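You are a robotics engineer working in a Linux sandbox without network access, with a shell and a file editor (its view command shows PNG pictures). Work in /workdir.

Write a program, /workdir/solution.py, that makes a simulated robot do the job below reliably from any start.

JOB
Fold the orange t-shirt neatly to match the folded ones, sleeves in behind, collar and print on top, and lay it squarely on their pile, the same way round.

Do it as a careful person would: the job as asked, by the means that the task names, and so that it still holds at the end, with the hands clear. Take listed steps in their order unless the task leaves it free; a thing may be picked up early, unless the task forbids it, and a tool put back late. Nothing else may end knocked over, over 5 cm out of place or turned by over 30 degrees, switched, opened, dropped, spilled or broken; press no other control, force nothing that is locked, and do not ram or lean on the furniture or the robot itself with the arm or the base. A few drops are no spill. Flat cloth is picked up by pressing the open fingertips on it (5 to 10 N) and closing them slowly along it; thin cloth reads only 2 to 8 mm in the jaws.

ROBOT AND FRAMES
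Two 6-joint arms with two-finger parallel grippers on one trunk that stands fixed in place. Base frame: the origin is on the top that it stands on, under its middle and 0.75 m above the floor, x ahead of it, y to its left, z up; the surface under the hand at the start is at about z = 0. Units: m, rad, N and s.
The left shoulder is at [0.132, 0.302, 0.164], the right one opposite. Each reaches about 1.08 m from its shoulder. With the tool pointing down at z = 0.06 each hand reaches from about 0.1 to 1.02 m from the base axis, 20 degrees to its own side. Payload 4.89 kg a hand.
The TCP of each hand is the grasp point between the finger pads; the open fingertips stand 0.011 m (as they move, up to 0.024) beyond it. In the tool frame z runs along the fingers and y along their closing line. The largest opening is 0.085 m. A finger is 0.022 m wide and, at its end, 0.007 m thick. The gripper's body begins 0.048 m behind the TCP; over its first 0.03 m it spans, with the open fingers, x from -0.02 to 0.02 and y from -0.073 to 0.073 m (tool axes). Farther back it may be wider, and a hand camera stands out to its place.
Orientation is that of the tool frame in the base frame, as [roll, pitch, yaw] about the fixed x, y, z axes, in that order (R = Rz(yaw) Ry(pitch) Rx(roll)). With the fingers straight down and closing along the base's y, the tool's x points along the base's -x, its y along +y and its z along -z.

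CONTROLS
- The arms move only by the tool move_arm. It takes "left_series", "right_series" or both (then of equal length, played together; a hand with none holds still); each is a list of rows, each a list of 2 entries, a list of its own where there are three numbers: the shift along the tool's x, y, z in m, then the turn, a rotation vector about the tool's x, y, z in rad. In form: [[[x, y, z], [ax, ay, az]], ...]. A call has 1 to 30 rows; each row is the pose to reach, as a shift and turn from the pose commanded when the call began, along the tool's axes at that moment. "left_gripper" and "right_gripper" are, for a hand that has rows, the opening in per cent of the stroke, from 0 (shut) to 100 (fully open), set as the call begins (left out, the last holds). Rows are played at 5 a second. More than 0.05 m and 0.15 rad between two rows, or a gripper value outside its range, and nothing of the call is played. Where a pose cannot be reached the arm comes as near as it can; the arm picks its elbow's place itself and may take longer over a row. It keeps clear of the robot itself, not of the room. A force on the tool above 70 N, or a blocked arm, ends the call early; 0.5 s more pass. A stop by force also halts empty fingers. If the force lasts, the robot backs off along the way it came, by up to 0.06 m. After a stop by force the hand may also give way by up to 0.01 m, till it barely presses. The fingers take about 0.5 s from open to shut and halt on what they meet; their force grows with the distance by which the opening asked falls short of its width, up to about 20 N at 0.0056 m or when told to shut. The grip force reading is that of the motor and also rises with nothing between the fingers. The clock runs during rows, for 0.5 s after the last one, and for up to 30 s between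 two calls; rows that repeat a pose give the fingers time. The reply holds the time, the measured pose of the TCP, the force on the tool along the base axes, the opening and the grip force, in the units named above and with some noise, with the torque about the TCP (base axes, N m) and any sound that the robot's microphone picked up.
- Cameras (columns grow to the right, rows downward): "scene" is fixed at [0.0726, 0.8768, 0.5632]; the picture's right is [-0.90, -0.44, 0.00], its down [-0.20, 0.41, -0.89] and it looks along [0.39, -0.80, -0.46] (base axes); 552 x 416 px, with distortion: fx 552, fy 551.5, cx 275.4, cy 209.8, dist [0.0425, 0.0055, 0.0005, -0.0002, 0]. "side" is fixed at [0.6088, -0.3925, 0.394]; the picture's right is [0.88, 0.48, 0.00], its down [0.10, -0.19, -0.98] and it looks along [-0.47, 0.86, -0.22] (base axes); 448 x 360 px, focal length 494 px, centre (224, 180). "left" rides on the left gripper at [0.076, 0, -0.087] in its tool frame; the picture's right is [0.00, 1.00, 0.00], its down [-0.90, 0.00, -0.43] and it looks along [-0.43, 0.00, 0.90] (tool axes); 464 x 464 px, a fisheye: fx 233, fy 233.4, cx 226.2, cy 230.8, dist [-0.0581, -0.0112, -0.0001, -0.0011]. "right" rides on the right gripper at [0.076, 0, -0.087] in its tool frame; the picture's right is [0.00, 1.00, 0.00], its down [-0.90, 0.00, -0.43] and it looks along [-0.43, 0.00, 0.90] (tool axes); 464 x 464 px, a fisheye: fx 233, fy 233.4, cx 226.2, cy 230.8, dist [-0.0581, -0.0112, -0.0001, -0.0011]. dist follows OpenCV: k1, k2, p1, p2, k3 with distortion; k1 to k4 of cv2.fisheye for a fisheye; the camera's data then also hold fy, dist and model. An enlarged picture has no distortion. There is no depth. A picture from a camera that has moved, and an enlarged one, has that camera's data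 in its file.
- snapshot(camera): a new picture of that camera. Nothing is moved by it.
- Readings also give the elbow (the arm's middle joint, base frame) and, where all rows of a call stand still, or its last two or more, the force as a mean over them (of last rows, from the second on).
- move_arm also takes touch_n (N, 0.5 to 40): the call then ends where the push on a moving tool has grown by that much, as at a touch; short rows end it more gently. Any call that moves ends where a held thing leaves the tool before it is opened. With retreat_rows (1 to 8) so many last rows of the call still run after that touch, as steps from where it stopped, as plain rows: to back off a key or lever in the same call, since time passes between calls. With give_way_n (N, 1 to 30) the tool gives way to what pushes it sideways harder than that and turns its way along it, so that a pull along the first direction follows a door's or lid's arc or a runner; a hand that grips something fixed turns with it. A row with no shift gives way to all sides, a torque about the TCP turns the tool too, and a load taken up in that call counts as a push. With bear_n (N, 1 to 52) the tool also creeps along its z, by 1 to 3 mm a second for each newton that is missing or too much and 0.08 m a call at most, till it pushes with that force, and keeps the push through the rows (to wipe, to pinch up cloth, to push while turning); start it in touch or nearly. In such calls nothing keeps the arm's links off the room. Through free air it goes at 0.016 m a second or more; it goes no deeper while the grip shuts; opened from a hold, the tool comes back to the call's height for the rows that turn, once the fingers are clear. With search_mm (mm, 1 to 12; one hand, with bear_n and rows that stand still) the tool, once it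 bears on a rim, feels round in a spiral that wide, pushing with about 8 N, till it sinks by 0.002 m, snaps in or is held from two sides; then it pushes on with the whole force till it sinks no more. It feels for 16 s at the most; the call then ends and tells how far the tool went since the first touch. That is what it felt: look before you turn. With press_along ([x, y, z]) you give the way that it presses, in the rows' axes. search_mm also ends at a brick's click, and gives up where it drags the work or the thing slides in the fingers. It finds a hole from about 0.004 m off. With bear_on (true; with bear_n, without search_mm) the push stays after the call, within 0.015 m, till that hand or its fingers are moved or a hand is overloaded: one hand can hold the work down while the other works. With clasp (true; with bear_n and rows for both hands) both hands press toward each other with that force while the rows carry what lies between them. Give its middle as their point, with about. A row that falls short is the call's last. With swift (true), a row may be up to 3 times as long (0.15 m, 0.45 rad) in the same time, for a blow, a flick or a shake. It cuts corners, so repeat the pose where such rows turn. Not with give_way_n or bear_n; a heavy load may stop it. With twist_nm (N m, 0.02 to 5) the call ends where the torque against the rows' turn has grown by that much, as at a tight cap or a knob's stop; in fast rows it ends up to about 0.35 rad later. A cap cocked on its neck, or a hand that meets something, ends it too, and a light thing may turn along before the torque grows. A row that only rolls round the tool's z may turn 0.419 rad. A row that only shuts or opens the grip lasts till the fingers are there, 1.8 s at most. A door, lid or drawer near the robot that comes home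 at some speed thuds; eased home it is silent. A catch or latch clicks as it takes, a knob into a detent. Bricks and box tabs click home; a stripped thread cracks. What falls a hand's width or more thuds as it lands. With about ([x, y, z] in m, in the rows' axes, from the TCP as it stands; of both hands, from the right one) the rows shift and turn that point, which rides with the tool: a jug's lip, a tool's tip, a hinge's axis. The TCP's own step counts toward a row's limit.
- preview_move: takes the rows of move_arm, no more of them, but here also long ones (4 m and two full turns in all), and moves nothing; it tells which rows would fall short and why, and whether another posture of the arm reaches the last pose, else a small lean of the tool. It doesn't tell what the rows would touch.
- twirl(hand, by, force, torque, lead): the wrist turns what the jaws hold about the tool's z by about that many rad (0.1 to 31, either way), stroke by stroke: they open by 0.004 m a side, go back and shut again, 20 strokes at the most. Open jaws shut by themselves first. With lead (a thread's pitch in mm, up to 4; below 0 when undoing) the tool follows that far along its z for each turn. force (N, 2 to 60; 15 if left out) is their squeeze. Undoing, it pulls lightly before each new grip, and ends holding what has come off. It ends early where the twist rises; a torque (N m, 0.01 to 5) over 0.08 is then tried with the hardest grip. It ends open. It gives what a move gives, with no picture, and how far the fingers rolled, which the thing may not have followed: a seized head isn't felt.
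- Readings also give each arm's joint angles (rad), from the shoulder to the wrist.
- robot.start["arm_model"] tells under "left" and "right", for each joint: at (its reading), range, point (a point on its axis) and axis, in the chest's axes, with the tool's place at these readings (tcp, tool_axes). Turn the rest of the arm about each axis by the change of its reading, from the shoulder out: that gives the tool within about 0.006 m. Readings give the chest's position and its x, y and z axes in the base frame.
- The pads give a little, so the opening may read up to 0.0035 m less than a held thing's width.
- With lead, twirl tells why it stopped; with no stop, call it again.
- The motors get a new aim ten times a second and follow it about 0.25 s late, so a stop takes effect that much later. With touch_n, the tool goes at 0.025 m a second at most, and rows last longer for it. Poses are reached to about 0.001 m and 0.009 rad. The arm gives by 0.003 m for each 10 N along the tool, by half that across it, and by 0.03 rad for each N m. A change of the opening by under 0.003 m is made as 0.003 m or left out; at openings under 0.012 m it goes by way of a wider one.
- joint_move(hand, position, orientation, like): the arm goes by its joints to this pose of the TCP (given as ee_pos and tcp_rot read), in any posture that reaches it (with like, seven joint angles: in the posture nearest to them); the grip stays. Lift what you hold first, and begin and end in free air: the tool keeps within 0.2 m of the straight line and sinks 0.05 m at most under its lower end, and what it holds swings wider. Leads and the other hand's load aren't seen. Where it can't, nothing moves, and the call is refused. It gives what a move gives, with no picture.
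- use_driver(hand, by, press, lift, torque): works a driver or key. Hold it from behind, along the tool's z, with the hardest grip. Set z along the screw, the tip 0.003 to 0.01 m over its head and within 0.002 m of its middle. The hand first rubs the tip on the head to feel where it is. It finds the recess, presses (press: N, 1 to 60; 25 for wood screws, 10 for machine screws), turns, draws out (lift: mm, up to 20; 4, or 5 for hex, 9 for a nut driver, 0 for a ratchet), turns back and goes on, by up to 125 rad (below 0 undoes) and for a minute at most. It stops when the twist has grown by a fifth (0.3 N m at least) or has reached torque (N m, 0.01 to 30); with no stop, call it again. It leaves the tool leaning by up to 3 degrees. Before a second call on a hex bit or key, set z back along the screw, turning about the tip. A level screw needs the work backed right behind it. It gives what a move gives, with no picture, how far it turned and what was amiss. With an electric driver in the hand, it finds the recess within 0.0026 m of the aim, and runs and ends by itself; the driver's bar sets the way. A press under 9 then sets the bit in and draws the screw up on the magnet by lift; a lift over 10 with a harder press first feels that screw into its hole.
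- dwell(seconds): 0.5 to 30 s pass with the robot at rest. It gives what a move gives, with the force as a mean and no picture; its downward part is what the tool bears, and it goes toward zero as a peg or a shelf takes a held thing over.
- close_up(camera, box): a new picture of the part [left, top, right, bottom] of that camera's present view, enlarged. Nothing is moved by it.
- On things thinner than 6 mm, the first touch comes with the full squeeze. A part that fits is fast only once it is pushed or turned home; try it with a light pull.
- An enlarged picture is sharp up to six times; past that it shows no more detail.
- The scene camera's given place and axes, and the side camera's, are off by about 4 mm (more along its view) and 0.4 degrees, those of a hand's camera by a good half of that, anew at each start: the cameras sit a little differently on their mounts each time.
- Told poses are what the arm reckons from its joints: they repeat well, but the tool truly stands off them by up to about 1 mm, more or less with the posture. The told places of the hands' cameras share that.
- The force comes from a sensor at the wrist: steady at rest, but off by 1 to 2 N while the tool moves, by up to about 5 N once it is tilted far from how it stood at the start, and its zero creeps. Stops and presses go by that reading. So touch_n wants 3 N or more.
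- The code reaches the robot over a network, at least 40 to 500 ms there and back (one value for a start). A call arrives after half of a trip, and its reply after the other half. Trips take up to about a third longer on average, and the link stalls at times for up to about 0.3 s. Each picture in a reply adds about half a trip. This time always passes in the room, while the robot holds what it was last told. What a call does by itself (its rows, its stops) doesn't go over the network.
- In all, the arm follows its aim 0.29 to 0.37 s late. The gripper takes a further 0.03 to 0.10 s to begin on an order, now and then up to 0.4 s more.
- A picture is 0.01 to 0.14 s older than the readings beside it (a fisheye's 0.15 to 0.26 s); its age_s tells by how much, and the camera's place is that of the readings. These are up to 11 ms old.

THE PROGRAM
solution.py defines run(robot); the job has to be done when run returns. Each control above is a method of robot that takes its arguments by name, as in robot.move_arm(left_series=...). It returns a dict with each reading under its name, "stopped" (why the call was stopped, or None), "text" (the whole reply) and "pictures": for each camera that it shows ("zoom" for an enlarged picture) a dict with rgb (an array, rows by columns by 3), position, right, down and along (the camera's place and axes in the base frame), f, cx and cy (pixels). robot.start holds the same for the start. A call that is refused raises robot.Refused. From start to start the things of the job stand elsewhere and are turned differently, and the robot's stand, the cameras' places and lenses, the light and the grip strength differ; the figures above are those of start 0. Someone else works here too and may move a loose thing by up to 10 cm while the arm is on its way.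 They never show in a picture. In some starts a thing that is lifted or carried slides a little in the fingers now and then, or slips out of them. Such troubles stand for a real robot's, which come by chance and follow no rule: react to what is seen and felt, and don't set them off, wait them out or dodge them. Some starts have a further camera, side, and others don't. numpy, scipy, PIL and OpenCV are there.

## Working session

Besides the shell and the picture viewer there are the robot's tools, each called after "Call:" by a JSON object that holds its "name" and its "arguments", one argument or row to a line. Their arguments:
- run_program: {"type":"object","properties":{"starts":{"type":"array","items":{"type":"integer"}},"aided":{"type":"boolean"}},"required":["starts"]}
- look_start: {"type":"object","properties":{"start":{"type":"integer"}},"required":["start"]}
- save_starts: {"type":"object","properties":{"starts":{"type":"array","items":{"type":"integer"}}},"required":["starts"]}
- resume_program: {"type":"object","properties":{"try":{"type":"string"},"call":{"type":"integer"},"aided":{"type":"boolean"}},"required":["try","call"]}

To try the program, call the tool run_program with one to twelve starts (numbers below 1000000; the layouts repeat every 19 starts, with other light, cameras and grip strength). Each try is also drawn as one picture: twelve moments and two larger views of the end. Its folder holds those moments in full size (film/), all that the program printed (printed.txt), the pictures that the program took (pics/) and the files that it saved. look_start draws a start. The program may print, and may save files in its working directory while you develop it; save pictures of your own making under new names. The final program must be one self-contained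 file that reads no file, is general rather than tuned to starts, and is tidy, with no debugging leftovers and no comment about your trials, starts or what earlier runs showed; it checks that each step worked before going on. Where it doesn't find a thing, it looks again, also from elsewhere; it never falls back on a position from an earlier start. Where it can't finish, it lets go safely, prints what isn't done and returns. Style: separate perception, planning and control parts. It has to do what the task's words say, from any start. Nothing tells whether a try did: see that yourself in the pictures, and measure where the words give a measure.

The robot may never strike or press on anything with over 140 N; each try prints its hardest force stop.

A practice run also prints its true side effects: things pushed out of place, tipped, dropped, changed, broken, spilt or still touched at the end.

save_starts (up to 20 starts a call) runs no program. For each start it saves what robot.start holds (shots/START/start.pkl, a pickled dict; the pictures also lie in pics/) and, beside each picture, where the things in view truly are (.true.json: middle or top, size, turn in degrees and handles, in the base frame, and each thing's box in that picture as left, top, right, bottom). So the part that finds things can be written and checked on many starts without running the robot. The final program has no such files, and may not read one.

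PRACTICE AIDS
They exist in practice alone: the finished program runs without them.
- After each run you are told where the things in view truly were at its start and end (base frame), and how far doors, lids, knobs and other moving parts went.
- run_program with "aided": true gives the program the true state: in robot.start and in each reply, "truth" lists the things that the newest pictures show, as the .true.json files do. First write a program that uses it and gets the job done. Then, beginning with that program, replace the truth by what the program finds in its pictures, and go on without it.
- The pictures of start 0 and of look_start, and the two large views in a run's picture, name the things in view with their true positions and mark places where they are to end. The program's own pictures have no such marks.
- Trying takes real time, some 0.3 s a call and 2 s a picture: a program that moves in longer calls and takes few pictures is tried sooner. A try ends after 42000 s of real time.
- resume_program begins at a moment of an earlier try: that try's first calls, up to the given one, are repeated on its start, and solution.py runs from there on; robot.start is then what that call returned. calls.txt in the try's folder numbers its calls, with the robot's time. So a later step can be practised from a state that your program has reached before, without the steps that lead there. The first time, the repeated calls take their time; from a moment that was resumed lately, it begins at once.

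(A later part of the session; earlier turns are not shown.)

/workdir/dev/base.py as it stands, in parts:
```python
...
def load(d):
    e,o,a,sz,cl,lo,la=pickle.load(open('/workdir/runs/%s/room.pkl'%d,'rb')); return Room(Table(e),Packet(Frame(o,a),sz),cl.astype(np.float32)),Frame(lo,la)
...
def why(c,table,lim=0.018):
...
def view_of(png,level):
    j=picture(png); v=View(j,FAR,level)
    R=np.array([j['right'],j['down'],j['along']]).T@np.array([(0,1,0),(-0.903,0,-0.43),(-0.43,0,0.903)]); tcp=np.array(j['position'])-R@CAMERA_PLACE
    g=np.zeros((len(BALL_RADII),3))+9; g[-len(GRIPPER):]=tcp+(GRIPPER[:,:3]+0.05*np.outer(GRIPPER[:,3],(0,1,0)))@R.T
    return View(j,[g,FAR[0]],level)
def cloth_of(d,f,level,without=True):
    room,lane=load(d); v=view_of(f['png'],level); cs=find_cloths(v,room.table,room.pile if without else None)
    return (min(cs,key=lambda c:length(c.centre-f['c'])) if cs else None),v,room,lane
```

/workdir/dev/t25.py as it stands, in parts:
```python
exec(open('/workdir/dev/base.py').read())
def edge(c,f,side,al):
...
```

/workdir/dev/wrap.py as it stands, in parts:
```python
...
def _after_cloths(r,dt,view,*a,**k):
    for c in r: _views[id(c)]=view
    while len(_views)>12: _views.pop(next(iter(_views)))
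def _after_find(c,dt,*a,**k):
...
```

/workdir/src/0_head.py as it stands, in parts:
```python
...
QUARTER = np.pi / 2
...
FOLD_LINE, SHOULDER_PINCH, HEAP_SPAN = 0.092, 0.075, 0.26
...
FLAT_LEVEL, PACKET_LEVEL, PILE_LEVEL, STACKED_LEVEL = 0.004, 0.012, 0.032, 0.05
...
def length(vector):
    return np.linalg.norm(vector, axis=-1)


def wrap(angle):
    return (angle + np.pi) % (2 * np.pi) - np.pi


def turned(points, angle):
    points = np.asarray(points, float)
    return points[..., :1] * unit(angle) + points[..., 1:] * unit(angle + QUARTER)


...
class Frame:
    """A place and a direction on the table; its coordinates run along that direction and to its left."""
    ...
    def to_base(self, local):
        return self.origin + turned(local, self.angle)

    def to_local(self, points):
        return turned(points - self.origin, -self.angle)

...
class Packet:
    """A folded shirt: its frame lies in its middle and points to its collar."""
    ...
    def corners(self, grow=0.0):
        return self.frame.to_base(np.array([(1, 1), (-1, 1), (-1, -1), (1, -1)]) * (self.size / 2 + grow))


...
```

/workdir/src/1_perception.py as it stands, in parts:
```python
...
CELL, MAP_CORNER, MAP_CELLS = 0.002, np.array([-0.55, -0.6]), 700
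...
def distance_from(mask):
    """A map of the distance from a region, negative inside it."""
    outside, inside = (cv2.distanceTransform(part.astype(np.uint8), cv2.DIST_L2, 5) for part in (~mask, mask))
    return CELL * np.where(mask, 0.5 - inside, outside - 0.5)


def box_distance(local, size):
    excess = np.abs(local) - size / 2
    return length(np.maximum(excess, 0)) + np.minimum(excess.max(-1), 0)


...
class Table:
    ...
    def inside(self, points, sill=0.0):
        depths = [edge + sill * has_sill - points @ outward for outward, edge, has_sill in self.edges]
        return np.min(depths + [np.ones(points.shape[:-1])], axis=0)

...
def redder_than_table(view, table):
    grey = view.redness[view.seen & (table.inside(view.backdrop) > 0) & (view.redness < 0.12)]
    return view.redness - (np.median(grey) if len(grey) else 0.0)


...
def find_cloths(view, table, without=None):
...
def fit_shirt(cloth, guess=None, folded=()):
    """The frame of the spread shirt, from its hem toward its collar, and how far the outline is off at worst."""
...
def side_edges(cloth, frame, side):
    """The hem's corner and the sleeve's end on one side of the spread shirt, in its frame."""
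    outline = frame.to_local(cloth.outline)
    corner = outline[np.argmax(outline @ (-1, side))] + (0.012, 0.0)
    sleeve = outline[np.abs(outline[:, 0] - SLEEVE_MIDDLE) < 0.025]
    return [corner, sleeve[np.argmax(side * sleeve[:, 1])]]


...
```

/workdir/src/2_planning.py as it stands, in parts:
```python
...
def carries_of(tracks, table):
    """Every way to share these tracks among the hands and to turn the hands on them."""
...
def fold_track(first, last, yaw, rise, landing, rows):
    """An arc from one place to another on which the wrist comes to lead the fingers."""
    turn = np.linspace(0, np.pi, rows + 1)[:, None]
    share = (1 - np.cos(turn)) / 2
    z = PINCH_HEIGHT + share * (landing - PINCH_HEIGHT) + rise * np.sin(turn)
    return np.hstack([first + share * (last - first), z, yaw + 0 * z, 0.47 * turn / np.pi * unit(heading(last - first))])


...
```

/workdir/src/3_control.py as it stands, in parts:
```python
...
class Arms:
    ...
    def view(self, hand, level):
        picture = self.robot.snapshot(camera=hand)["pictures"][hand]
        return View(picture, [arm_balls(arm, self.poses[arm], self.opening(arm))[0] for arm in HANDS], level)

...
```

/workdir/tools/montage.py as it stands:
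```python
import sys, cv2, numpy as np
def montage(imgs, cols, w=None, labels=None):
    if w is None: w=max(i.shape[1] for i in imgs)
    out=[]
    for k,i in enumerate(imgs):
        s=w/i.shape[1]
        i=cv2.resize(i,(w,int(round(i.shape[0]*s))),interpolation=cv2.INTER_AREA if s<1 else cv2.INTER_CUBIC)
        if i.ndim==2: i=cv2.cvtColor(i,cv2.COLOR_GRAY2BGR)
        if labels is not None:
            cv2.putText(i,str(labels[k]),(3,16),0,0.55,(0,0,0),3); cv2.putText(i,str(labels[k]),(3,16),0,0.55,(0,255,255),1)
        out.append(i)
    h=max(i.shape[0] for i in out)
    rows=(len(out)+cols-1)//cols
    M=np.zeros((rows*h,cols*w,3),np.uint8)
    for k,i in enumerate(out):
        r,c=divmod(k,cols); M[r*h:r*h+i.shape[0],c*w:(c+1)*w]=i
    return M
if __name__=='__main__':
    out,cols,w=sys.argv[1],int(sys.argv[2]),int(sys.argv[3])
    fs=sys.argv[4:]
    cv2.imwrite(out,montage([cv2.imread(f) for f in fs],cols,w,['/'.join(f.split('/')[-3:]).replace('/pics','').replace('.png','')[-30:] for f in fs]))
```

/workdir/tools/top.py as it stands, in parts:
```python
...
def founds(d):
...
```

```bash
cd /workdir; grep -v '^PILE\|^TRUTH\|^  view' runs/023_start258/log.txt | grep -v '^  #' | cut -c1-170; grep 'STOP\|NOTE' runs/023_start258/log.txt | cut -c1-330; python tools/top.py 250 2 0 runs/023_start258; python - <<'E'
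import cv2,numpy as np
im=cv2.imread('/workdir/viz/a.png'); n=im.shape[1]//250; k=6; im=np.pad(im,((0,0),(0,(-n%k)*250),(0,0))); cv2.imwrite('/workdir/viz/a.png',np.vstack([im[:,i*250*k:(i+1)*250*k] for i in range(im.shape[1]//250//k)]))
E
```

```text
Mon Dec 28 16:20:40 2026
TABLE ['45:0.497', '135:0.324', '-45:0.480w']
FOUND v01 #7 c=[0.326, 0.123] area=0.023 span=0.207 unseen=0.00 white=495
PACKET None
FOUND v02 #9 c=[-0.243, -0.068] area=0.037 span=0.253 unseen=0.00 white=1070
PACKET ([-0.244, -0.067], -37.7, [0.209, 0.175])
LANE [0.521, 0.121] -136
FIT () [0.422, 0.124] 174.9 misfit 0.257
FIT () [0.416, 0.102] 165.9 misfit 0.255
STEP plan_draw_out after #9 t=12
CARRY cost 0.1 gap 0.083 cpu 0.1 l [0.323, 0.119] yaw 114 lean [0.0, 0.0]
MOVED?
FOUND v03 #13 c=[0.323, 0.132] area=0.021 span=0.206 unseen=0.00 white=182
FIT () [0.41, 0.17] -157.9 misfit 0.259
FIT () [0.235, 0.132] -6.1 misfit 0.264
STEP plan_draw_out after #13 t=43
CARRY cost 0.0 gap 0.086 cpu 0.1 r [0.325, 0.151] yaw -56 lean [0.0, 0.0]
FOUND v04 #21 c=[0.328, -0.079] area=0.050 span=0.313 unseen=0.00 white=0
FIT () [0.404, 0.021] -131.8 misfit 0.160
FIT () [0.399, -0.17] 129.7 misfit 0.195
STEP plan_corner_lift after #21 t=63
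CARRY cost 2.0 gap 0.019 cpu 1.7 r [0.46, -0.052] yaw -38 lean [0.0, 0.0] l [0.312, 0.066] yaw -38 lean [0.0, 0.0]
FOUND v05 #33 c=[0.372, -0.03] area=0.081 span=0.435 unseen=0.00 white=0
FIT () [0.472, 0.059] -137.8 misfit 0.141
FIT () [0.472, 0.059] -137.8 misfit 0.141
STEP plan_hem_lift after #33 t=93
CARRY cost 1.7 gap 0.017 cpu 0.4 r [0.539, -0.066] yaw 39 lean [-0.08, -0.06] l [0.365, 0.149] yaw 39 lean [0.0, 0.0]
FOUND v06 #43 c=[0.375, -0.026] area=0.139 span=0.494 unseen=0.00 white=1629
FIT () [0.531, 0.123] -135.9 misfit 0.010
STEP plan_corner_lift after #43 t=115
CARRY cost 2.6 gap 0.019 cpu 1.7 r [0.601, 0.011] yaw -49 lean [-0.07, 0.08] l [0.428, 0.21] yaw -49 lean [0.0, 0.0]
FOUND v07 #54 c=[0.373, -0.014] area=0.138 span=0.496 unseen=0.00 white=0
FIT () [0.516, 0.138] -131.7 misfit 0.036
STEP plan_hem_lift after #54 t=139
CARRY cost 0.8 gap 0.027 cpu 0.5 r [0.564, 0.072] yaw 61 lean [0.0, 0.0] l [0.328, 0.2] yaw -119 lean [0.0, 0.0]
FOUND v08 #64 c=[0.403, -0.03] area=0.132 span=0.520 unseen=0.00 white=0
FIT () [0.532, 0.145] -123.4 misfit 0.028
STEP plan_hem_lift after #64 t=162
CARRY cost 1.4 gap 0.020 cpu 0.5 r [0.611, 0.047] yaw 52 lean [-0.06, -0.08] l [0.409, 0.209] yaw -128 lean [0.0, 0.0]
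FOUND v09 #75 c=[0.396, -0.031] area=0.128 span=0.521 unseen=0.00 white=0
FIT () [0.537, 0.121] -130.8 misfit 0.034
STEP plan_hem_lift after #75 t=184
CARRY cost 1.1 gap 0.022 cpu 0.5 r [0.594, 0.035] yaw 44 lean [0.0, 0.0] l [0.421, 0.212] yaw -136 lean [0.0, 0.0]
FOUND v10 #86 c=[0.395, -0.032] area=0.122 span=0.508 unseen=0.00 white=0
FOUND v11 #90 c=[0.4, -0.031] area=0.122 span=0.511 unseen=0.00 white=0
FIT () [0.545, 0.12] -131.5 misfit 0.037
STEP plan_hem_lift after #90 t=211
CARRY cost 1.1 gap 0.022 cpu 0.5 r [0.6, 0.041] yaw 44 lean [0.0, 0.0] l [0.439, 0.206] yaw -136 lean [0.0, 0.0]
FOUND v12 #101 c=[0.403, -0.042] area=0.111 span=0.488 unseen=0.00 white=0
FIT () [0.569, 0.079] -139.8 misfit 0.060
FIT () [0.569, 0.079] -139.8 misfit 0.060
STEP plan_hem_lift after #101 t=235
CARRY none
CARRY cost 2.5 gap 0.019 cpu 2.0 r [0.593, 0.019] yaw -51 lean [-0.06, 0.08] l [0.469, 0.175] yaw -51 lean [0.0, 0.0]
FOUND v13 #113 c=[0.381, -0.029] area=0.107 span=0.444 unseen=0.00 white=956
FIT () [0.492, 0.139] -120.4 misfit 0.049
STEP plan_hem_lift after #113 t=262
CARRY cost 0.8 gap 0.028 cpu 0.6 r [0.556, 0.061] yaw 59 lean [0.0, 0.0] l [0.393, 0.16] yaw -121 lean [0.0, 0.0]
FOUND v14 #127 c=[0.301, 0.003] area=0.055 span=0.414 unseen=0.00 white=252
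FIT () [0.403, -0.003] 169.7 misfit 0.228
FIT () [0.22, -0.118] 46.4 misfit 0.141
STEP plan_corner_lift after #127 t=289
CARRY cost 26.5 gap 0.006 cpu 2.2 r [0.433, 0.168] yaw 108 lean [0.16, -0.47] l [0.42, 0.206] yaw -72 lean [-0.16, 0.47]
FOUND v15 #142 c=[0.448, -0.046] area=0.047 span=0.403 unseen=0.00 white=0
FIT () [0.534, 0.094] -121.8 misfit 0.098
FIT () [0.364, -0.009] -25.4 misfit 0.262
STEP plan_corner_lift after #142 t=319
CARRY cost 2.8 gap 0.025 cpu 2.2 r [0.572, 0.023] yaw 147 lean [-0.08, 0.05] l [0.453, 0.099] yaw -33 lean [-0.08, 0.05]
FOUND v16 #153 c=[0.352, -0.047] area=0.089 span=0.457 unseen=0.00 white=5
FIT () [0.462, 0.06] -135.2 misfit 0.123
FIT () [0.462, 0.06] -135.2 misfit 0.123
STEP plan_hem_lift after #153 t=348
CARRY cost 1.2 gap 0.023 cpu 0.5 r [0.53, -0.046] yaw 42 lean [-0.07, -0.07] l [0.36, 0.149] yaw 42 lean [0.0, 0.0]
FOUND v17 #164 c=[0.369, -0.027] area=0.133 span=0.485 unseen=0.00 white=1527
FIT () [0.522, 0.122] -135.4 misfit 0.015
STEP plan_corner_lift after #164 t=371
CARRY cost 2.6 gap 0.019 cpu 1.6 r [0.597, 0.009] yaw -47 lean [-0.07, 0.07] l [0.411, 0.21] yaw -47 lean [0.0, 0.0]
FOUND v18 #175 c=[0.381, -0.02] area=0.129 span=0.478 unseen=0.00 white=0
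FIT () [0.52, 0.127] -132.7 misfit 0.046
STEP plan_hem_lift after #175 t=394
CARRY cost 4.5 gap 0.016 cpu 0.6 r [0.567, -0.09] yaw 43 lean [-0.37, -0.34] l [0.328, 0.185] yaw 43 lean [0.0, 0.0]
FOUND v19 #185 c=[0.394, -0.021] area=0.089 span=0.463 unseen=0.00 white=0
FOUND v20 #189 c=[0.394, -0.02] area=0.089 span=0.463 unseen=0.00 white=0
FIT () [0.53, 0.117] -135.7 misfit 0.084
FIT () [0.288, -0.129] 45.4 misfit 0.090
STEP plan_hem_lift after #189 t=422
CARRY cost 18.0 gap 0.014 cpu 1.0 l [0.206, -0.021] yaw -136 lean [0.0, 0.0] r [0.395, -0.214] yaw 44 lean [0.0, 0.0]
TROUBLE in convey : a hand was stopped on its way
  #49 t=129.1 (29s) n=2 touch_n=3.0 l [0.325, 0.15, 0.479] o=0.0033 F=[1.8, -2.1, 0.2] r [0.542, -0.074, 0.478] o=0.0048 F=[-1.8, 1.2, -0.6] STOP stopped in row 1 (left hand): the force on the tool changed by as much as was asked; the commanded pose now li
  #108 t=251.5 (26s) n=3 touch_n=3.0 l [0.341, 0.134, 0.479] o=0.0044 F=[-0.6, -0.9, -0.1] r [0.526, -0.056, 0.478] o=0.0033 F=[-1.1, 1.0, -0.6] STOP stopped in row 1 (left hand): the force on the tool changed by as much as was asked; the commanded pose now li
  #120 t=278.8 (19s) n=10 l [0.308, 0.116, 0.169] o=0.0029 F=[-0.1, -0.2, 1.0] r [0.509, -0.09, 0.173] o=0.0000 F=[-0.1, 0.2, -0.5] STOP stopped in row 5 (right hand): the held thing left the tool; the commanded pose is now the measured one
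  #134 t=303.7 (9s) n=5 touch_n=3.0 l [0.391, 0.082, 0.476] o=0.0024 F=[3.5, -2.6, -1.6] r [0.421, 0.05, 0.483] o=0.0035 F=[-3.9, 1.7, 0.4] STOP stopped in row 1 (left hand): the force on the tool changed by as much as was asked; the commanded pose now li
  #135 t=305.5 (19s) n=23 l [0.369, 0.15, 0.475] o=0.0000 F=[0.5, -1.2, 1.4] r [0.482, 0.034, 0.475] o=0.0033 F=[-0.4, -0.2, -0.6] STOP stopped in row 5 (left hand): the held thing left the tool; the commanded pose is now the measured one
  #148 t=337.3 (81s) n=3 touch_n=3.0 l [0.272, 0.204, 0.48] o=0.0035 F=[0.2, -1.5, 0.6] r [0.548, -0.077, 0.481] o=0.0068 F=[-1.8, 2.1, -0.9] STOP stopped in row 3 (right hand): the force on the tool changed by as much as was asked; the commanded pose now l
  #170 t=384.4 (15s) n=2 touch_n=3.0 l [0.327, 0.149, 0.479] o=0.0029 F=[2.5, -2.9, -0.1] r [0.545, -0.074, 0.479] o=0.0035 F=[-3.2, 2.7, -0.1] STOP stopped in row 1 (left hand): the force on the tool changed by as much as was asked; the commanded pose now li
  #195 t=439.5 (77s) n=30 l [0.295, -0.219, 0.334] o=0.0040 F=[-0.7, 1.9, -1.2] r [0.327, 0.048, 0.336] o=0.0040 F=[-0.4, -2.9, -0.9]  NOTE left hand out of reach, approached as far as the arm can: row 29 (row 29: the arm would meet the other arm; short by 0.004 m and 0.052 rad)
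  #196 t=440.4 (11s) n=30 l [0.294, -0.219, 0.334] o=0.0040 F=[-0.6, 2.0, -1.4] r [0.326, 0.048, 0.336] o=0.0040 F=[-0.5, -2.9, -0.8]  NOTE left hand out of reach, approached as far as the arm can: row 1 (row 1: the arm would meet the other arm; short by 0.006 m and 0.087 rad) NOTE right hand out of reach, approached as far as t
  #197 t=441.1 (8s) n=22 l [0.294, -0.218, 0.334] o=0.0040 F=[-0.8, 2.0, -1.4] r [0.326, 0.047, 0.336] o=0.0040 F=[-0.4, -2.9, -1.0] STOP stopped in row 1 (left hand): the arm was blocked (arm near the other arm); the commanded pose is now the meas NOTE left hand out of reach, approached as far as the arm can: row 1 (row 1: the 
  #198 t=442.4 (17s) n=6 l [0.294, -0.218, 0.223] o=0.0040 F=[0.4, 2.1, 0.2] r [0.326, 0.048, 0.238] o=0.0040 F=[-0.3, -3.2, -0.6]  NOTE left hand out of reach, approached as far as the arm can: row 3 (row 3: the arm would meet the other arm; short by 0.021 m and 0.0 rad) NOTE right hand out of reach, approached as far as the ar
```

View /workdir/viz/a.png

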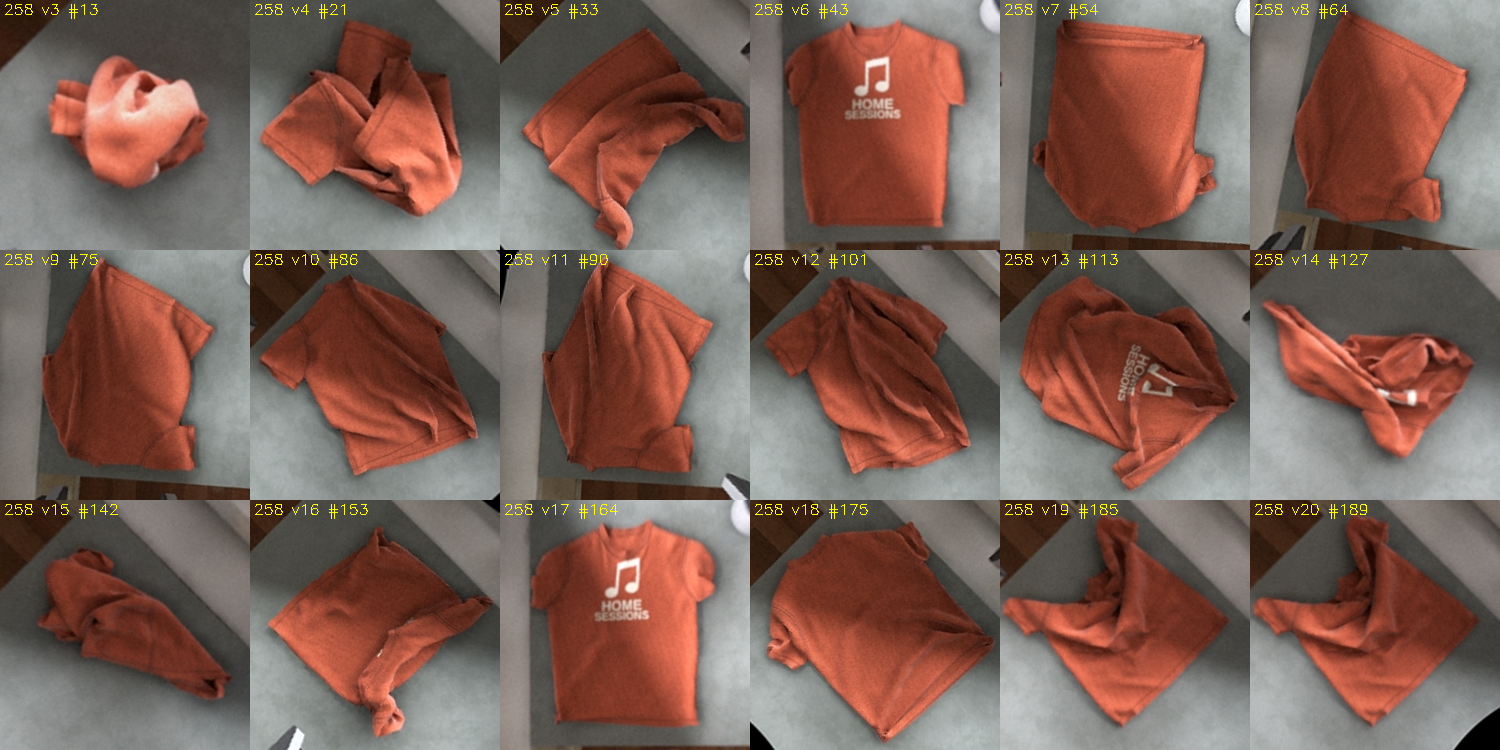

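View /workdir/viz/a.png

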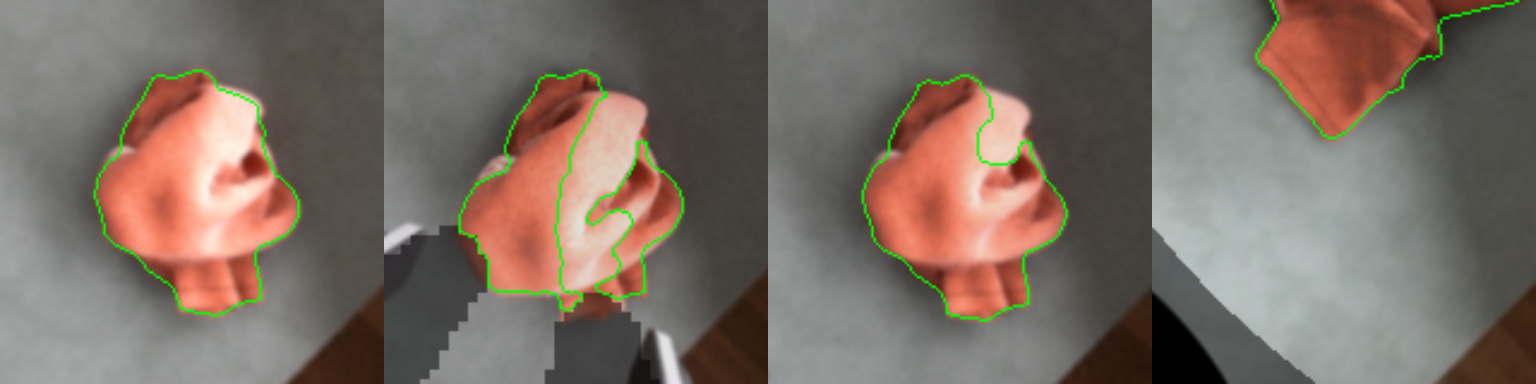

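```bash
cd /workdir; export OMP_NUM_THREADS=1 OPENBLAS_NUM_THREADS=1; sed -i 's/while len(_views)>12/while len(_views)>5/' dev/wrap.py; cat > dev/t27.py <<'E'
exec(open('/workdir/dev/base.py').read())
old=orange_in
def new(view, table):
    on_top, on_top_or_sill = (view.seen & (table.inside(view.backdrop, sill) > 0.004) for sill in (0.0, 0.1))
    red, redness = view.rgb[..., 0], redder_than_table(view, table)
    sure = red[on_top & (redness > 0.19)]
    bright = np.percentile(sure, 80) if len(sure) else 255
    needed = np.minimum(np.interp(red, (228, 252), (0.19, 0.07)), np.interp(red / bright, (0.85, 1.0), (0.19, 0.09)))
    needed = np.where(on_top, needed, np.maximum(needed, 0.14))
    return on_top_or_sill & (redness > needed)
res=[]
for p in sorted(glob.glob('/workdir/runs/0[12][0-9]_start*/room.pkl'))[int(sys.argv[1])::2]:
    d=p.split('/')[-2]
    if d[:3]<'018' or d[:3] in('019','021'): continue
    room,lane=load(d)
    for f in _top.founds('/workdir/runs/'+d):
        if f['v']>11: continue
        v=view_of(f['png'],f['z']); cs=[]
        for orange_in in (old,new):
            c=find_cloths(v,room.table); cs.append(min(c,key=lambda c:length(c.centre-f['c'])) if c else None)
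        if cs[0] is None: continue
        a,b=cs; grow=distance_from(a.mask)[b.mask].max(); im=v.rgb[:,:,::-1].astype(np.uint8).copy(); im[b.mask&~a.mask]=(0,255,0)
        x,y=((a.centre-MAP_CORNER)/CELL).astype(int); r=int(a.span/CELL/2)+12; im=np.pad(im,((r,r),(r,r),(0,0)))[y:y+2*r,x:x+2*r]
        res.append((d,f['v'],grow,b.area-a.area,len(a.white),len(b.white),a.span,a.area,cv2.resize(im,(220,220))))
pickle.dump(res,open('/tmp/r%s.pkl'%sys.argv[1],'wb'))
E
time (python dev/t27.py 0 & python dev/t27.py 1; wait); cat > dev/t28.py <<'E'
exec(open('/workdir/dev/base.py').read())
R=sum((pickle.load(open('/tmp/r%d.pkl'%i,'rb')) for i in (0,1)),[]); print(len(R),np.percentile([r[2] for r in R],(50,80,90,95,99)))
R.sort(key=lambda r:-r[2]); ims=[]
for r in R[:28]:
    im=r[-1].copy(); cv2.putText(im,'%s v%d %.3f'%(r[0][9:],r[1],r[2]),(3,14),0,0.5,(0,255,255),1); ims.append(im)
cv2.imwrite('/workdir/viz/a.png',montage(ims,7,220))
P=[r for r in R if 0.245<r[6]<0.29 and 0.032<r[7]<0.042]; print('packets',sorted((r[5],r[4],r[0][9:],r[1]) for r in P)[:10])
P=[r for r in R if r[7]>0.12]; print('flat',sorted((r[5],r[4],r[0][9:],r[1]) for r in P)[-8:])
E
python dev/t28.py
```

```text
457 [0.001 0.002 0.003 0.003 0.013]
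packets [(307, 1490, '250', 8), (311, 1126, '156', 8), (318, 1351, '65', 8), (337, 1293, '85', 8), (349, 1458, '284', 8), (359, 1645, '118', 8), (369, 1427, '254', 8), (386, 562, '72', 8), (395, 778, '274', 8), (399, 500, '84', 3)]
flat [(108, 350, '224', 5), (137, 137, '74', 5), (144, 160, '224', 6), (174, 174, '98', 5), (183, 184, '181', 5), (402, 402, '224', 8), (636, 637, '224', 10), (1126, 1628, '258', 6)]
real	0m38.792s
user	1m10.544s
sys	0m3.392s
```

View /workdir/viz/a.png

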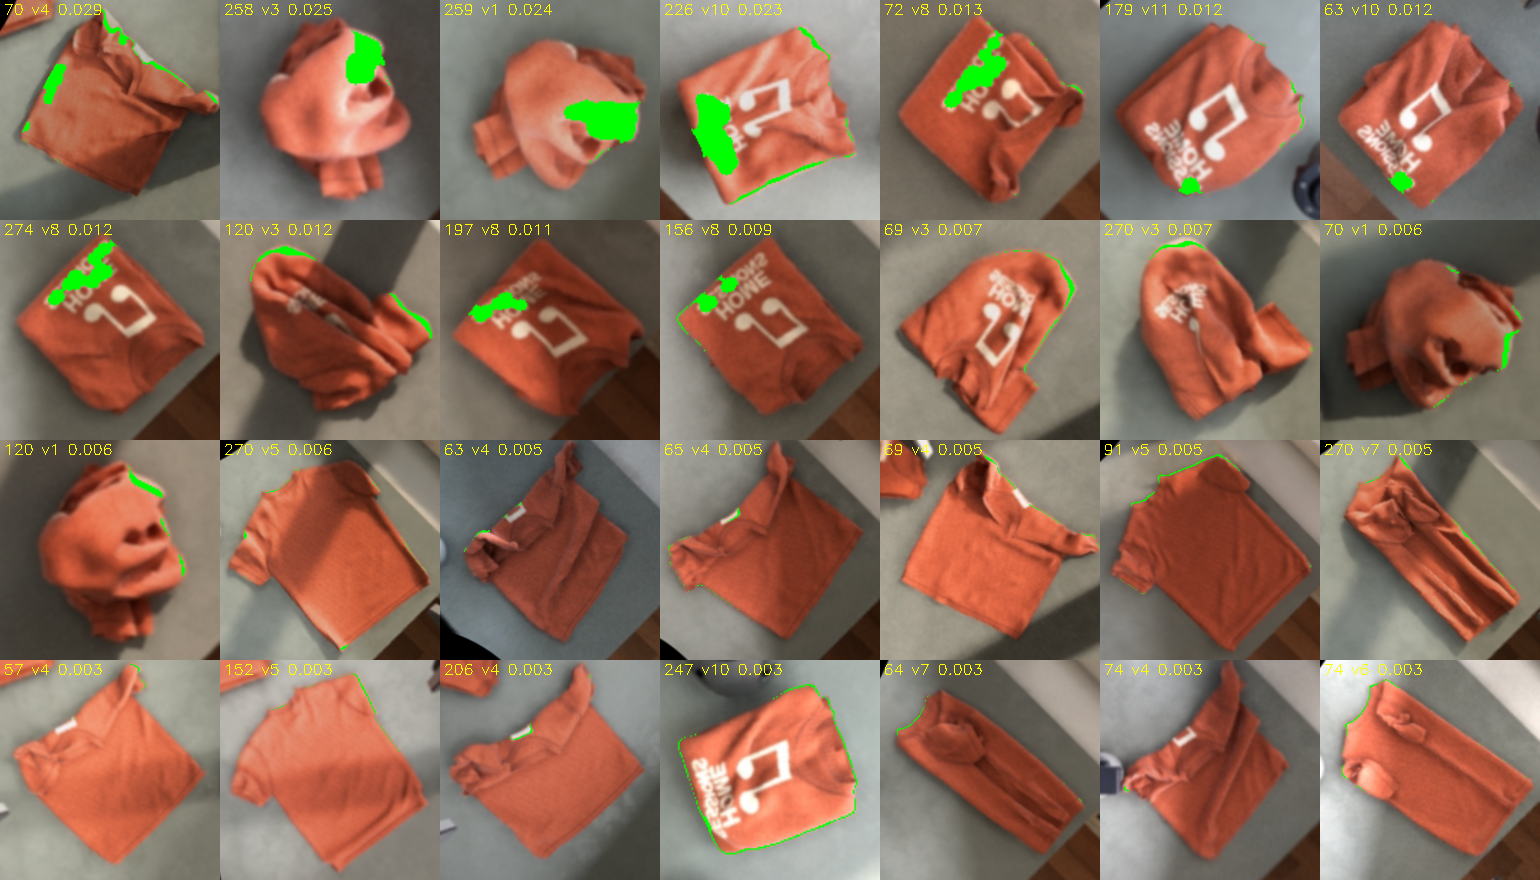

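```bash
cd /workdir; export OMP_NUM_THREADS=1 OPENBLAS_NUM_THREADS=1; python tools/top.py 320 7 0 runs/023_start{250,270,274,247}; for s in 250 270 274 247; do echo == $s; grep -v '^  \|^PILE' runs/023_start$s/log.txt | sed -n '/plan_half_fold/,$p' | grep -v TRUTH | cut -c1-160; done; cat > dev/t29.py <<'E'
exec(open('/workdir/dev/base.py').read())
for s in (250,259,268,270,274,281,284,261,254,283):
    d='023_start%d'%s; p='/workdir/runs/'+d; L=open(p+'/log.txt').read().split('\n'); F={f['v']:f for f in _top.founds(p)}
    i=next(i for i,l in enumerate(L) if l.startswith('STEP plan_side')); v=int(re.match(r'FOUND v(\d+)',[l for l in L[:i] if l.startswith('FOUND')][-1])[1])
    c,vw,room,lane=cloth_of(d,F[v],FLAT_LEVEL); f,m=fit_shirt(c,lane); E=side_edges(c,f,1); out=[]
    def track(along,across,yaw):
        while room.table.inside(f.to_base((along,across-0.011)))<0.016: across-=0.002
        flap=across-0.011-FOLD_LINE; first,last=f.to_base([(along,FOLD_LINE+flap),(along,FOLD_LINE-flap)]); return fold_track(first,last,f.angle+yaw,0.8*flap,0.036,10)
    for yaw in (0,0.4,-0.4,0.8,-0.8,QUARTER):
        k=min(carries_of([track(*E[0],0),track(*E[1],yaw)],room.table),key=lambda k:k.cost); out.append('%.1f/%.3f'%(k.cost,k.gap))
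        if yaw==0: w=why(k,room.table,0.025)
    print(s,E[1],'in %.3f'%room.table.inside(f.to_base(E[1]-(0,0.011))),*out,w)
E
python dev/t29.py
```

```text
== 250
STEP plan_half_fold after #58 t=146
CARRY cost 0.7 gap 0.019 cpu 0.8 r [0.257, -0.146] yaw 134 lean [-0.09, -0.08] l [0.17, -0.023] yaw -46 lean [-0.02, -0.16]
AT half_before
FOUND v08 #70 c=[0.434, 0.138] area=0.038 span=0.274 unseen=0.00 white=1515
PACKET ([0.434, 0.139], 45.0, [0.207, 0.182])
FOUND v09 #72 c=[-0.227, -0.028] area=0.037 span=0.253 unseen=0.00 white=1670
PACKET ([-0.228, -0.028], -47.9, [0.208, 0.175])
STEP plan_tow after #72 t=172
CARRY cost 3.6 gap 0.030 cpu 0.3 l [0.366, 0.072] yaw -45 lean [0.0, 0.0]
AT tow_before
STEP plan_retreat after #81 t=189
FOUND v10 #84 c=[-0.039, -0.234] area=0.036 span=0.267 unseen=0.00 white=1631
PACKET ([-0.038, -0.233], 2.0, [0.203, 0.176])
STEP plan_tow after #84 t=192
CARRY cost 2.0 gap 0.024 cpu 0.1 r [-0.132, -0.234] yaw 92 lean [-0.0, 0.1]
STEP plan_retreat after #85 t=194
AT tow_before
FOUND v11 #97 c=[-0.22, -0.026] area=0.038 span=0.252 unseen=0.00 white=1241
PACKET None
== 270
STEP plan_half_fold after #61 t=150
CARRY cost 1.9 gap 0.012 cpu 3.0 r [0.248, -0.138] yaw 138 lean [-0.08, -0.09] l [0.143, -0.034] yaw -65 lean [-0.07, -0.14]
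AT half_before
FOUND v08 #72 c=[0.399, 0.147] area=0.038 span=0.268 unseen=0.00 white=1298
PACKET ([0.398, 0.147], 46.3, [0.207, 0.181])
FOUND v09 #74 c=[-0.245, -0.01] area=0.038 span=0.257 unseen=0.00 white=1202
PACKET ([-0.245, -0.009], -50.9, [0.211, 0.179])
STEP plan_tow after #74 t=180
CARRY cost 3.9 gap 0.022 cpu 0.3 l [0.332, 0.078] yaw -44 lean [0.0, 0.0]
AT tow_before
FOUND v10 #84 c=[-0.065, -0.235] area=0.036 span=0.262 unseen=0.00 white=1464
PACKET ([-0.065, -0.233], -6.9, [0.206, 0.174])
STEP plan_tow after #84 t=199
CARRY cost 1.9 gap 0.021 cpu 0.1 r [-0.16, -0.222] yaw 263 lean [0.0, 0.0]
AT tow_before
FOUND v11 #94 c=[-0.245, -0.015] area=0.038 span=0.263 unseen=0.00 white=1129
PACKET ([-0.246, -0.014], -47.1, [0.209, 0.179])
== 274
STEP plan_half_fold after #60 t=146
CARRY cost 0.5 gap 0.020 cpu 0.6 r [0.284, -0.215] yaw 134 lean [-0.02, -0.16] l [0.19, -0.093] yaw -46 lean [-0.09, -0.08]
AT half_before
FOUND v08 #71 c=[0.446, 0.058] area=0.039 span=0.267 unseen=0.00 white=1609
PACKET ([0.445, 0.058], 46.1, [0.208, 0.186])
FOUND v09 #73 c=[-0.208, -0.095] area=0.038 span=0.255 unseen=0.00 white=1631
PACKET ([-0.209, -0.094], -42.8, [0.21, 0.178])
STEP plan_tow after #73 t=172
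CARRY cost 3.5 gap 0.040 cpu 0.3 l [0.379, -0.011] yaw -44 lean [0.0, 0.0]
AT tow_before
STEP plan_retreat after #84 t=191
FOUND v10 #90 c=[-0.014, -0.275] area=0.037 span=0.265 unseen=0.10 white=1271
PACKET ([-0.014, -0.275], 16.2, [0.21, 0.177])
STEP plan_tow after #90 t=205
CARRY cost 2.2 gap 0.018 cpu 0.1 r [-0.11, -0.293] yaw 106 lean [-0.11, 0.38]
AT tow_before
FOUND v11 #101 c=[-0.199, -0.1] area=0.040 span=0.263 unseen=0.00 white=1962
PACKET ([-0.201, -0.097], -38.5, [0.217, 0.187])
== 247
STEP plan_half_fold after #60 t=164
CARRY cost 0.2 gap 0.037 cpu 0.7 r [0.301, -0.108] yaw 138 lean [-0.08, -0.09] l [0.193, -0.003] yaw -42 lean [-0.08, -0.09]
AT half_before
FOUND v08 #72 c=[0.448, 0.156] area=0.036 span=0.265 unseen=0.00 white=1560
PACKET ([0.447, 0.157], 47.7, [0.2, 0.179])
FOUND v09 #74 c=[0.112, -0.225] area=0.037 span=0.254 unseen=0.00 white=1449
PACKET ([0.111, -0.225], -19.8, [0.207, 0.175])
STEP plan_tow after #74 t=193
CARRY cost 0.0 gap 0.036 cpu 0.2 l [0.385, 0.089] yaw -42 lean [0.0, 0.0]
AT tow_before
FOUND v10 #85 c=[0.117, -0.226] area=0.037 span=0.255 unseen=0.00 white=1280
PACKET ([0.117, -0.225], -21.7, [0.208, 0.177])
250 [0.339 0.192] in 0.016 1.6/0.023 4.4/0.007 1.2/0.021 1.7/0.016 0.9/0.021 0.9/0.020 ['r win 0.023 k1/14 b27']
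259 [0.302 0.206] in 0.006 0.0/0.048 0.0/0.048 0.0/0.048 0.0/0.048 0.0/0.042 0.0/0.048 []
268 [0.323 0.19 ] in 0.010 0.6/0.024 0.9/0.021 0.5/0.027 0.7/0.022 0.4/0.029 0.4/0.023 ['r win 0.024 k1/14 b29']
270 [0.329 0.188] in 0.036 1.5/0.022 2.0/0.018 0.9/0.024 0.9/0.022 0.8/0.029 0.7/0.032 ['r win 0.022 k1/14 b27']
274 [0.29  0.202] in -0.007 0.9/0.022 2.3/0.016 0.7/0.022 0.8/0.021 0.6/0.022 0.6/0.021 ['r win 0.022 k1/14 b27']
281 [0.292 0.199] in 0.039 2.0/0.015 2.3/0.014 1.0/0.019 1.0/0.018 0.8/0.026 0.7/0.030 ['r win 0.015 k1/14 b26']
284 [0.294 0.203] in 0.015 0.6/0.022 0.9/0.018 0.5/0.025 0.8/0.021 0.4/0.025 0.5/0.022 ['r win 0.022 k1/14 b29']
261 [0.329 0.191] in 0.015 0.5/0.024 0.6/0.018 0.4/0.029 0.5/0.020 0.3/0.027 0.3/0.027 ['r win 0.024 k0/14 b29']
254 [0.291 0.182] in 0.041 0.7/0.019 1.8/0.015 0.6/0.020 0.8/0.021 0.5/0.024 0.5/0.020 ['r win 0.019 k1/14 b27']
283 [0.293 0.191] in 0.047 0.6/0.021 1.3/0.013 0.6/0.022 0.7/0.023 0.5/0.025 0.5/0.022 ['r win 0.021 k1/14 b27']
```

View /workdir/viz/a.png

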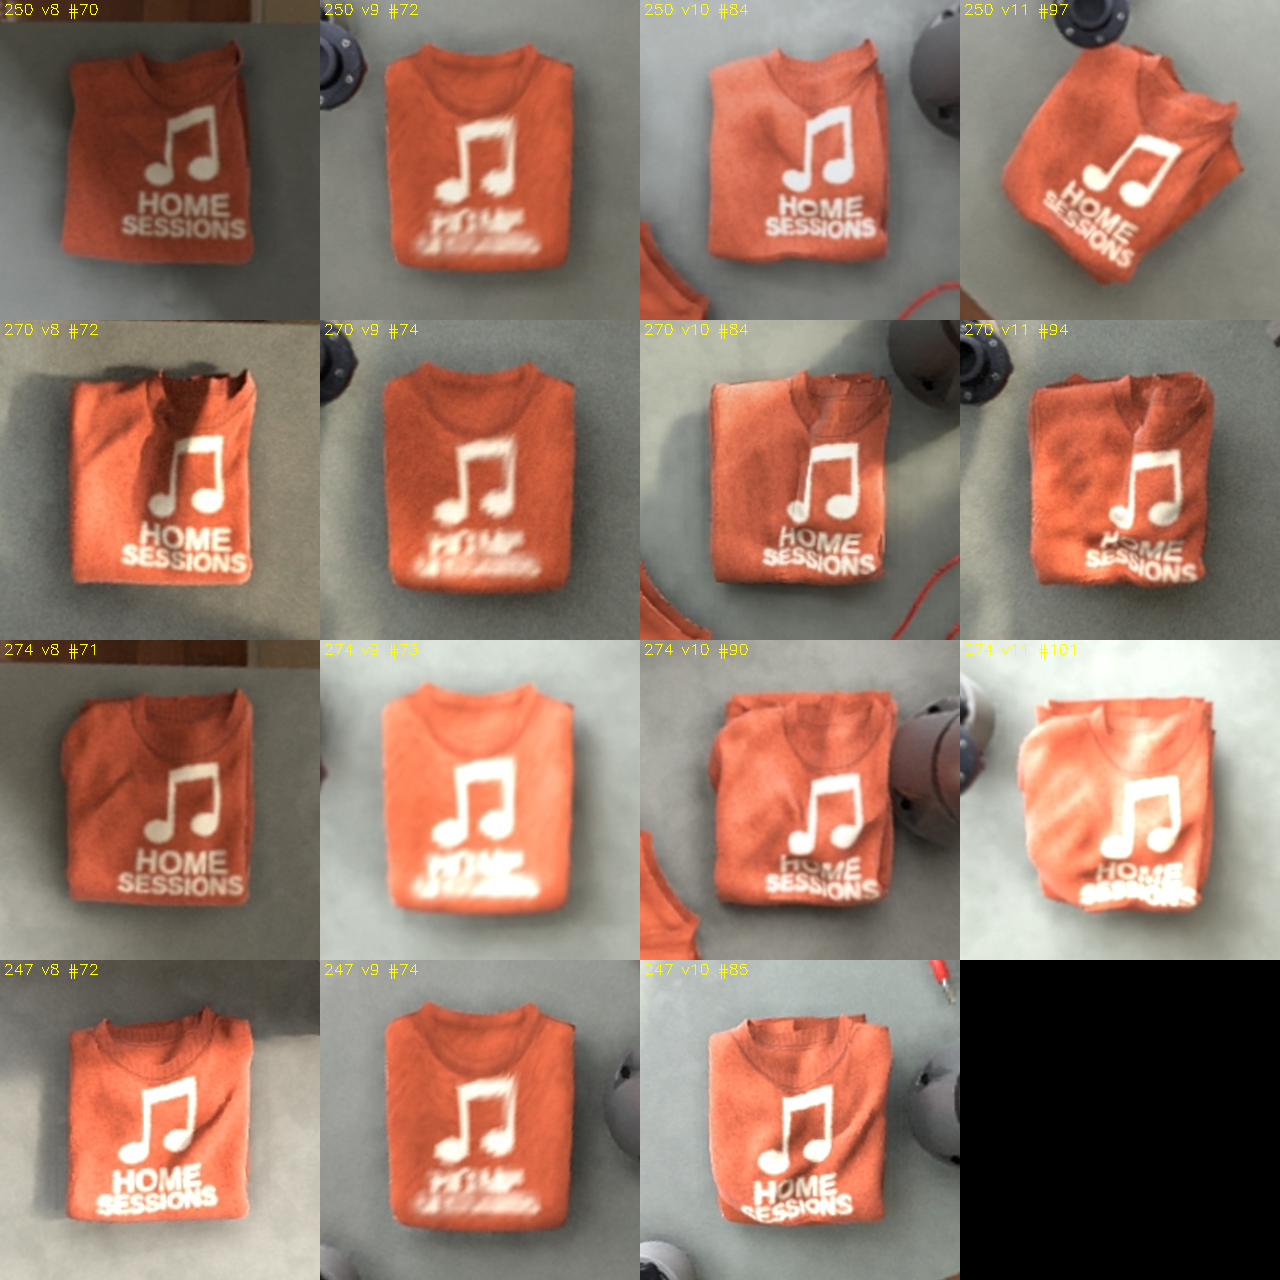

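```bash
cd /workdir; export OMP_NUM_THREADS=1 OPENBLAS_NUM_THREADS=1; cat > tools/score.py <<'E'
# score.py run dirs...: pose of the finished shirt against the pile, from the print and the outline
exec(open('/workdir/dev/base.py').read())
def white_map(f,frame,z,half=0.14,n=140):
    im=_top.top(f['png'],frame.origin,half,z,n,frame.angle).astype(np.float32); r=(im[...,2]-im[...,1])/(im[...,2]+im[...,1]+10)
    r=r-np.percentile(r[35:115,45:95],4); r/=np.percentile(r[35:115,45:95],85); return np.clip(1-r,0,1).astype(np.float32)
def register(T,I):
    best=(-1,)
    for a in np.arange(-24,24.1,1.0):
        M=cv2.getRotationMatrix2D((69.5,69.5),a,1); R=cv2.warpAffine(I,M,(140,140),borderMode=cv2.BORDER_REPLICATE)
        s=cv2.matchTemplate(R,T[42:108,44:96],cv2.TM_CCOEFF_NORMED); _,v,_,(x,y)=cv2.minMaxLoc(s)
        if v>best[0]: best=(v,a,x-44,y-42)
    v,a,dx,dy=best; ang=-np.radians(a); return v,ang,turned((-dy*0.002,-dx*0.002),ang)
def stages(d):
    p='/workdir/runs/'+d; L=[l for l in open(p+'/log.txt').read().split('\n') if not l.startswith('  ')]; F={f['v']:f for f in _top.founds(p)}; out=[]; step=None; v=None
    for l in L:
        if l.startswith('STEP') and 'retreat' not in l: step=l.split()[1]
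        m=re.match(r'FOUND v(\d+)',l)
        if m: v=int(m[1])
        if l.startswith('PACKET') and step in('plan_half_fold','plan_tow'):
            k=eval(l[7:]); out.append((step,F[v],k and Packet(Frame(np.array(k[0]),np.radians(k[1])),np.array(k[2]))))
    return out
def score(d):
    S=stages(d); room,lane=load(d); H=[s for s in S if s[0]=='plan_half_fold' and s[2]]; W=[s for s in S if s[0]=='plan_tow']
    if len(H)<2 or not W: return None
    (_,f0,pk),(_,fp,pile)=H[-2:]; src=W[-2] if len(W)>1 and W[-2][2] else H[-2]
    T=white_map(src[1],src[2].frame,0.028); v,a,s=register(T,white_map(W[-1][1],pile.frame,0.068))
    _,ap,sp=register(white_map(fp,pile.frame,0.042),white_map(f0,pk.frame,0.028))
    top=Packet(Frame(s,a),src[2].size); err=np.abs(top.corners()-Packet(Frame(np.zeros(2),0),pile.size).corners()).max()
    c=cloth_of(d,W[-1][1],0.045,False)[0]; out=box_distance(pile.frame.to_local(c.outline),pile.size).max()
    return dict(legs=len(W),size=pk.size,print=sp[1],match=v,shift=s,angle=np.degrees(a),corner=err,out=out,src=src[2],pile=pile,room=room)
if __name__=='__main__':
    for d in sys.argv[1:]:
        d=d.rstrip('/').split('/')[-1]; r=score(d)
        if r: print('%s L%-2d legs %d size %s print %+.3f | match %.2f shift %s angle %+3.0f corner %.3f out %.3f | turn %+.0f'%(d[:3]+' '+d[9:].rjust(4),int(d[9:])%19,r['legs'],r['size'],r['print'],r['match'],r['shift'],r['angle'],r['corner'],r['out'],np.degrees(wrap(r['pile'].frame.angle-r['src'].frame.angle))))
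        else: print(d,'-')
E
python tools/score.py runs/022_start* runs/023_start*; grep -A12 'AT tow_before' runs/023_start250/log.txt | grep -v 'TRUTH\|PILE' | cut -c1-420
```

```text
022  152 L0  legs 1 size [0.212 0.176] print -0.002 | match 0.79 shift [0.002 0.   ] angle  +1 corner 0.006 out 0.015 | turn -75
022  153 L1  legs 1 size [0.208 0.192] print -0.016 | match 0.83 shift [-0.006 -0.008] angle  -2 corner 0.019 out 0.022 | turn -66
022  156 L4  legs 2 size [0.204 0.177] print -0.008 | match 0.92 shift [-0.006  0.022] angle  +5 corner 0.035 out 0.030 | turn -39
022  174 L3  legs 2 size [0.191 0.187] print -0.027 | match 0.80 shift [-0.011  0.019] angle  +8 corner 0.034 out 0.038 | turn -49
022  179 L8  legs 2 size [0.215 0.183] print +0.004 | match 0.69 shift [-0.008  0.024] angle  +4 corner 0.031 out 0.023 | turn -60
022  181 L10 legs 1 size [0.207 0.189] print -0.010 | match 0.86 shift [-0.006  0.004] angle  +4 corner 0.019 out 0.034 | turn -76
022  197 L7  legs 1 size [0.191 0.189] print +0.002 | match 0.76 shift [-0.018  0.   ] angle  +5 corner 0.036 out 0.011 | turn -52
022_start203 -
022_start206 -
022_start221 -
022_start224 -
022  226 L17 legs 1 size [0.197 0.195] print -0.012 | match 0.79 shift [-0.008  0.003] angle  +4 corner 0.021 out 0.023 | turn -69
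023  247 L0  legs 1 size [0.2   0.179] print -0.004 | match 0.86 shift [-0.004  0.004] angle  -1 corner 0.009 out 0.009 | turn -68
023  250 L3  legs 2 size [0.207 0.182] print -0.026 | match 0.96 shift [-0.005  0.013] angle +13 corner 0.038 out 0.030 | turn -50
023  254 L7  legs 1 size [0.205 0.19 ] print -0.002 | match 0.77 shift [-0.002  0.002] angle  +3 corner 0.015 out 0.014 | turn -56
023_start258 -
023  259 L12 legs 1 size [0.205 0.191] print -0.032 | match 0.78 shift [-0.004 -0.004] angle  +4 corner 0.020 out 0.018 | turn -88
023  261 L14 legs 1 size [0.207 0.183] print -0.002 | match 0.66 shift [-0.002 -0.004] angle  +1 corner 0.011 out 0.023 | turn -76
023  268 L2  legs 1 size [0.211 0.184] print -0.024 | match 0.89 shift [-0.01   0.003] angle  +3 corner 0.015 out 0.013 | turn -66
023  270 L4  legs 2 size [0.207 0.181] print -0.030 | match 0.95 shift [-0.002 -0.006] angle  +3 corner 0.014 out 0.014 | turn -44
023  274 L8  legs 2 size [0.208 0.186] print -0.028 | match 0.71 shift [0.003 0.009] angle +10 corner 0.029 out 0.024 | turn -59
023_start281 -
023  283 L17 legs 1 size [0.207 0.192] print -0.012 | match 0.82 shift [-0.01 -0.01] angle  -2 corner 0.022 out 0.022 | turn -65
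023  284 L18 legs 1 size [0.21  0.189] print -0.026 | match 0.92 shift [-0.004 -0.004] angle  +3 corner 0.016 out 0.019 | turn -71
AT tow_before
  #79 t=185.8 (27s) n=1 left_gripper=58.8 l [-0.116, -0.238, 0.041] o=0.0504 F=[0.5, -0.7, 0.0] 
  #80 t=187.3 (21s) n=4 l [-0.133, -0.229, 0.145] o=0.0504 F=[0.4, -0.5, -0.1] 
  view left [-0.03, -0.31, 0.31, -1.58, 0.02, -0.01] cpu 0.1
  #81 t=189.3 (4s) n=10 left_gripper=58.8 l [-0.059, -0.283, 0.264] o=0.0504 F=[-0.3, -0.3, -0.2] r [-0.142, -0.12, 0.419] o=0.0496 F=[-0.1, -0.2, -0.3]  NOTE right hand out of reach, approached as far as the arm can: row 6 (row 6: the arm would meet the other arm; short by 0.011 m and 0.122 rad)
STEP plan_retreat after #81 t=189
  #82 t=190.5 (2s) n=2 l [-0.048, -0.287, 0.268] o=0.0504 F=[-0.5, -0.5, -0.3] r [-0.17, -0.122, 0.467] o=0.0496 F=[0.4, 0.0, -0.3] 
  #83 t=192.3 (3s) n=5 left_gripper=58.8 l [-0.031, -0.306, 0.305] o=0.0504 F=[-0.1, -0.1, 0.0] r [-0.111, -0.138, 0.42] o=0.0496 F=[-0.1, 0.0, 0.5] 
FOUND v10 #84 c=[-0.039, -0.234] area=0.036 span=0.267 unseen=0.00 white=1631
--
AT tow_before
  #93 t=209.7 (34s) n=1 right_gripper=58.8 r [-0.29, 0.028, 0.085] o=0.0501 F=[-0.6, 0.0, -0.8] 
  #94 t=211.1 (21s) n=3 r [-0.304, 0.042, 0.185] o=0.0504 F=[-0.7, 0.1, -1.3] 
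  view right [-0.23, -0.1, 0.45, 4.09, -0.1, 0.01] cpu 0.1
  #95 t=217.1 (11s) n=25 left_gripper=58.8 l [0.147, 0.008, 0.413] o=0.0504 F=[0.0, -0.3, -0.5] r [-0.246, -0.103, 0.425] o=0.0501 F=[-0.3, 0.1, -0.3] 
  #96 t=218.9 (4s) n=5 l [0.142, 0.007, 0.421] o=0.0504 F=[0.2, -0.3, -0.6] r [-0.228, -0.1, 0.45] o=0.0501 F=[-0.3, -0.1, -0.3] 
FOUND v11 #97 c=[-0.22, -0.026] area=0.038 span=0.252 unseen=0.00 white=1241
```

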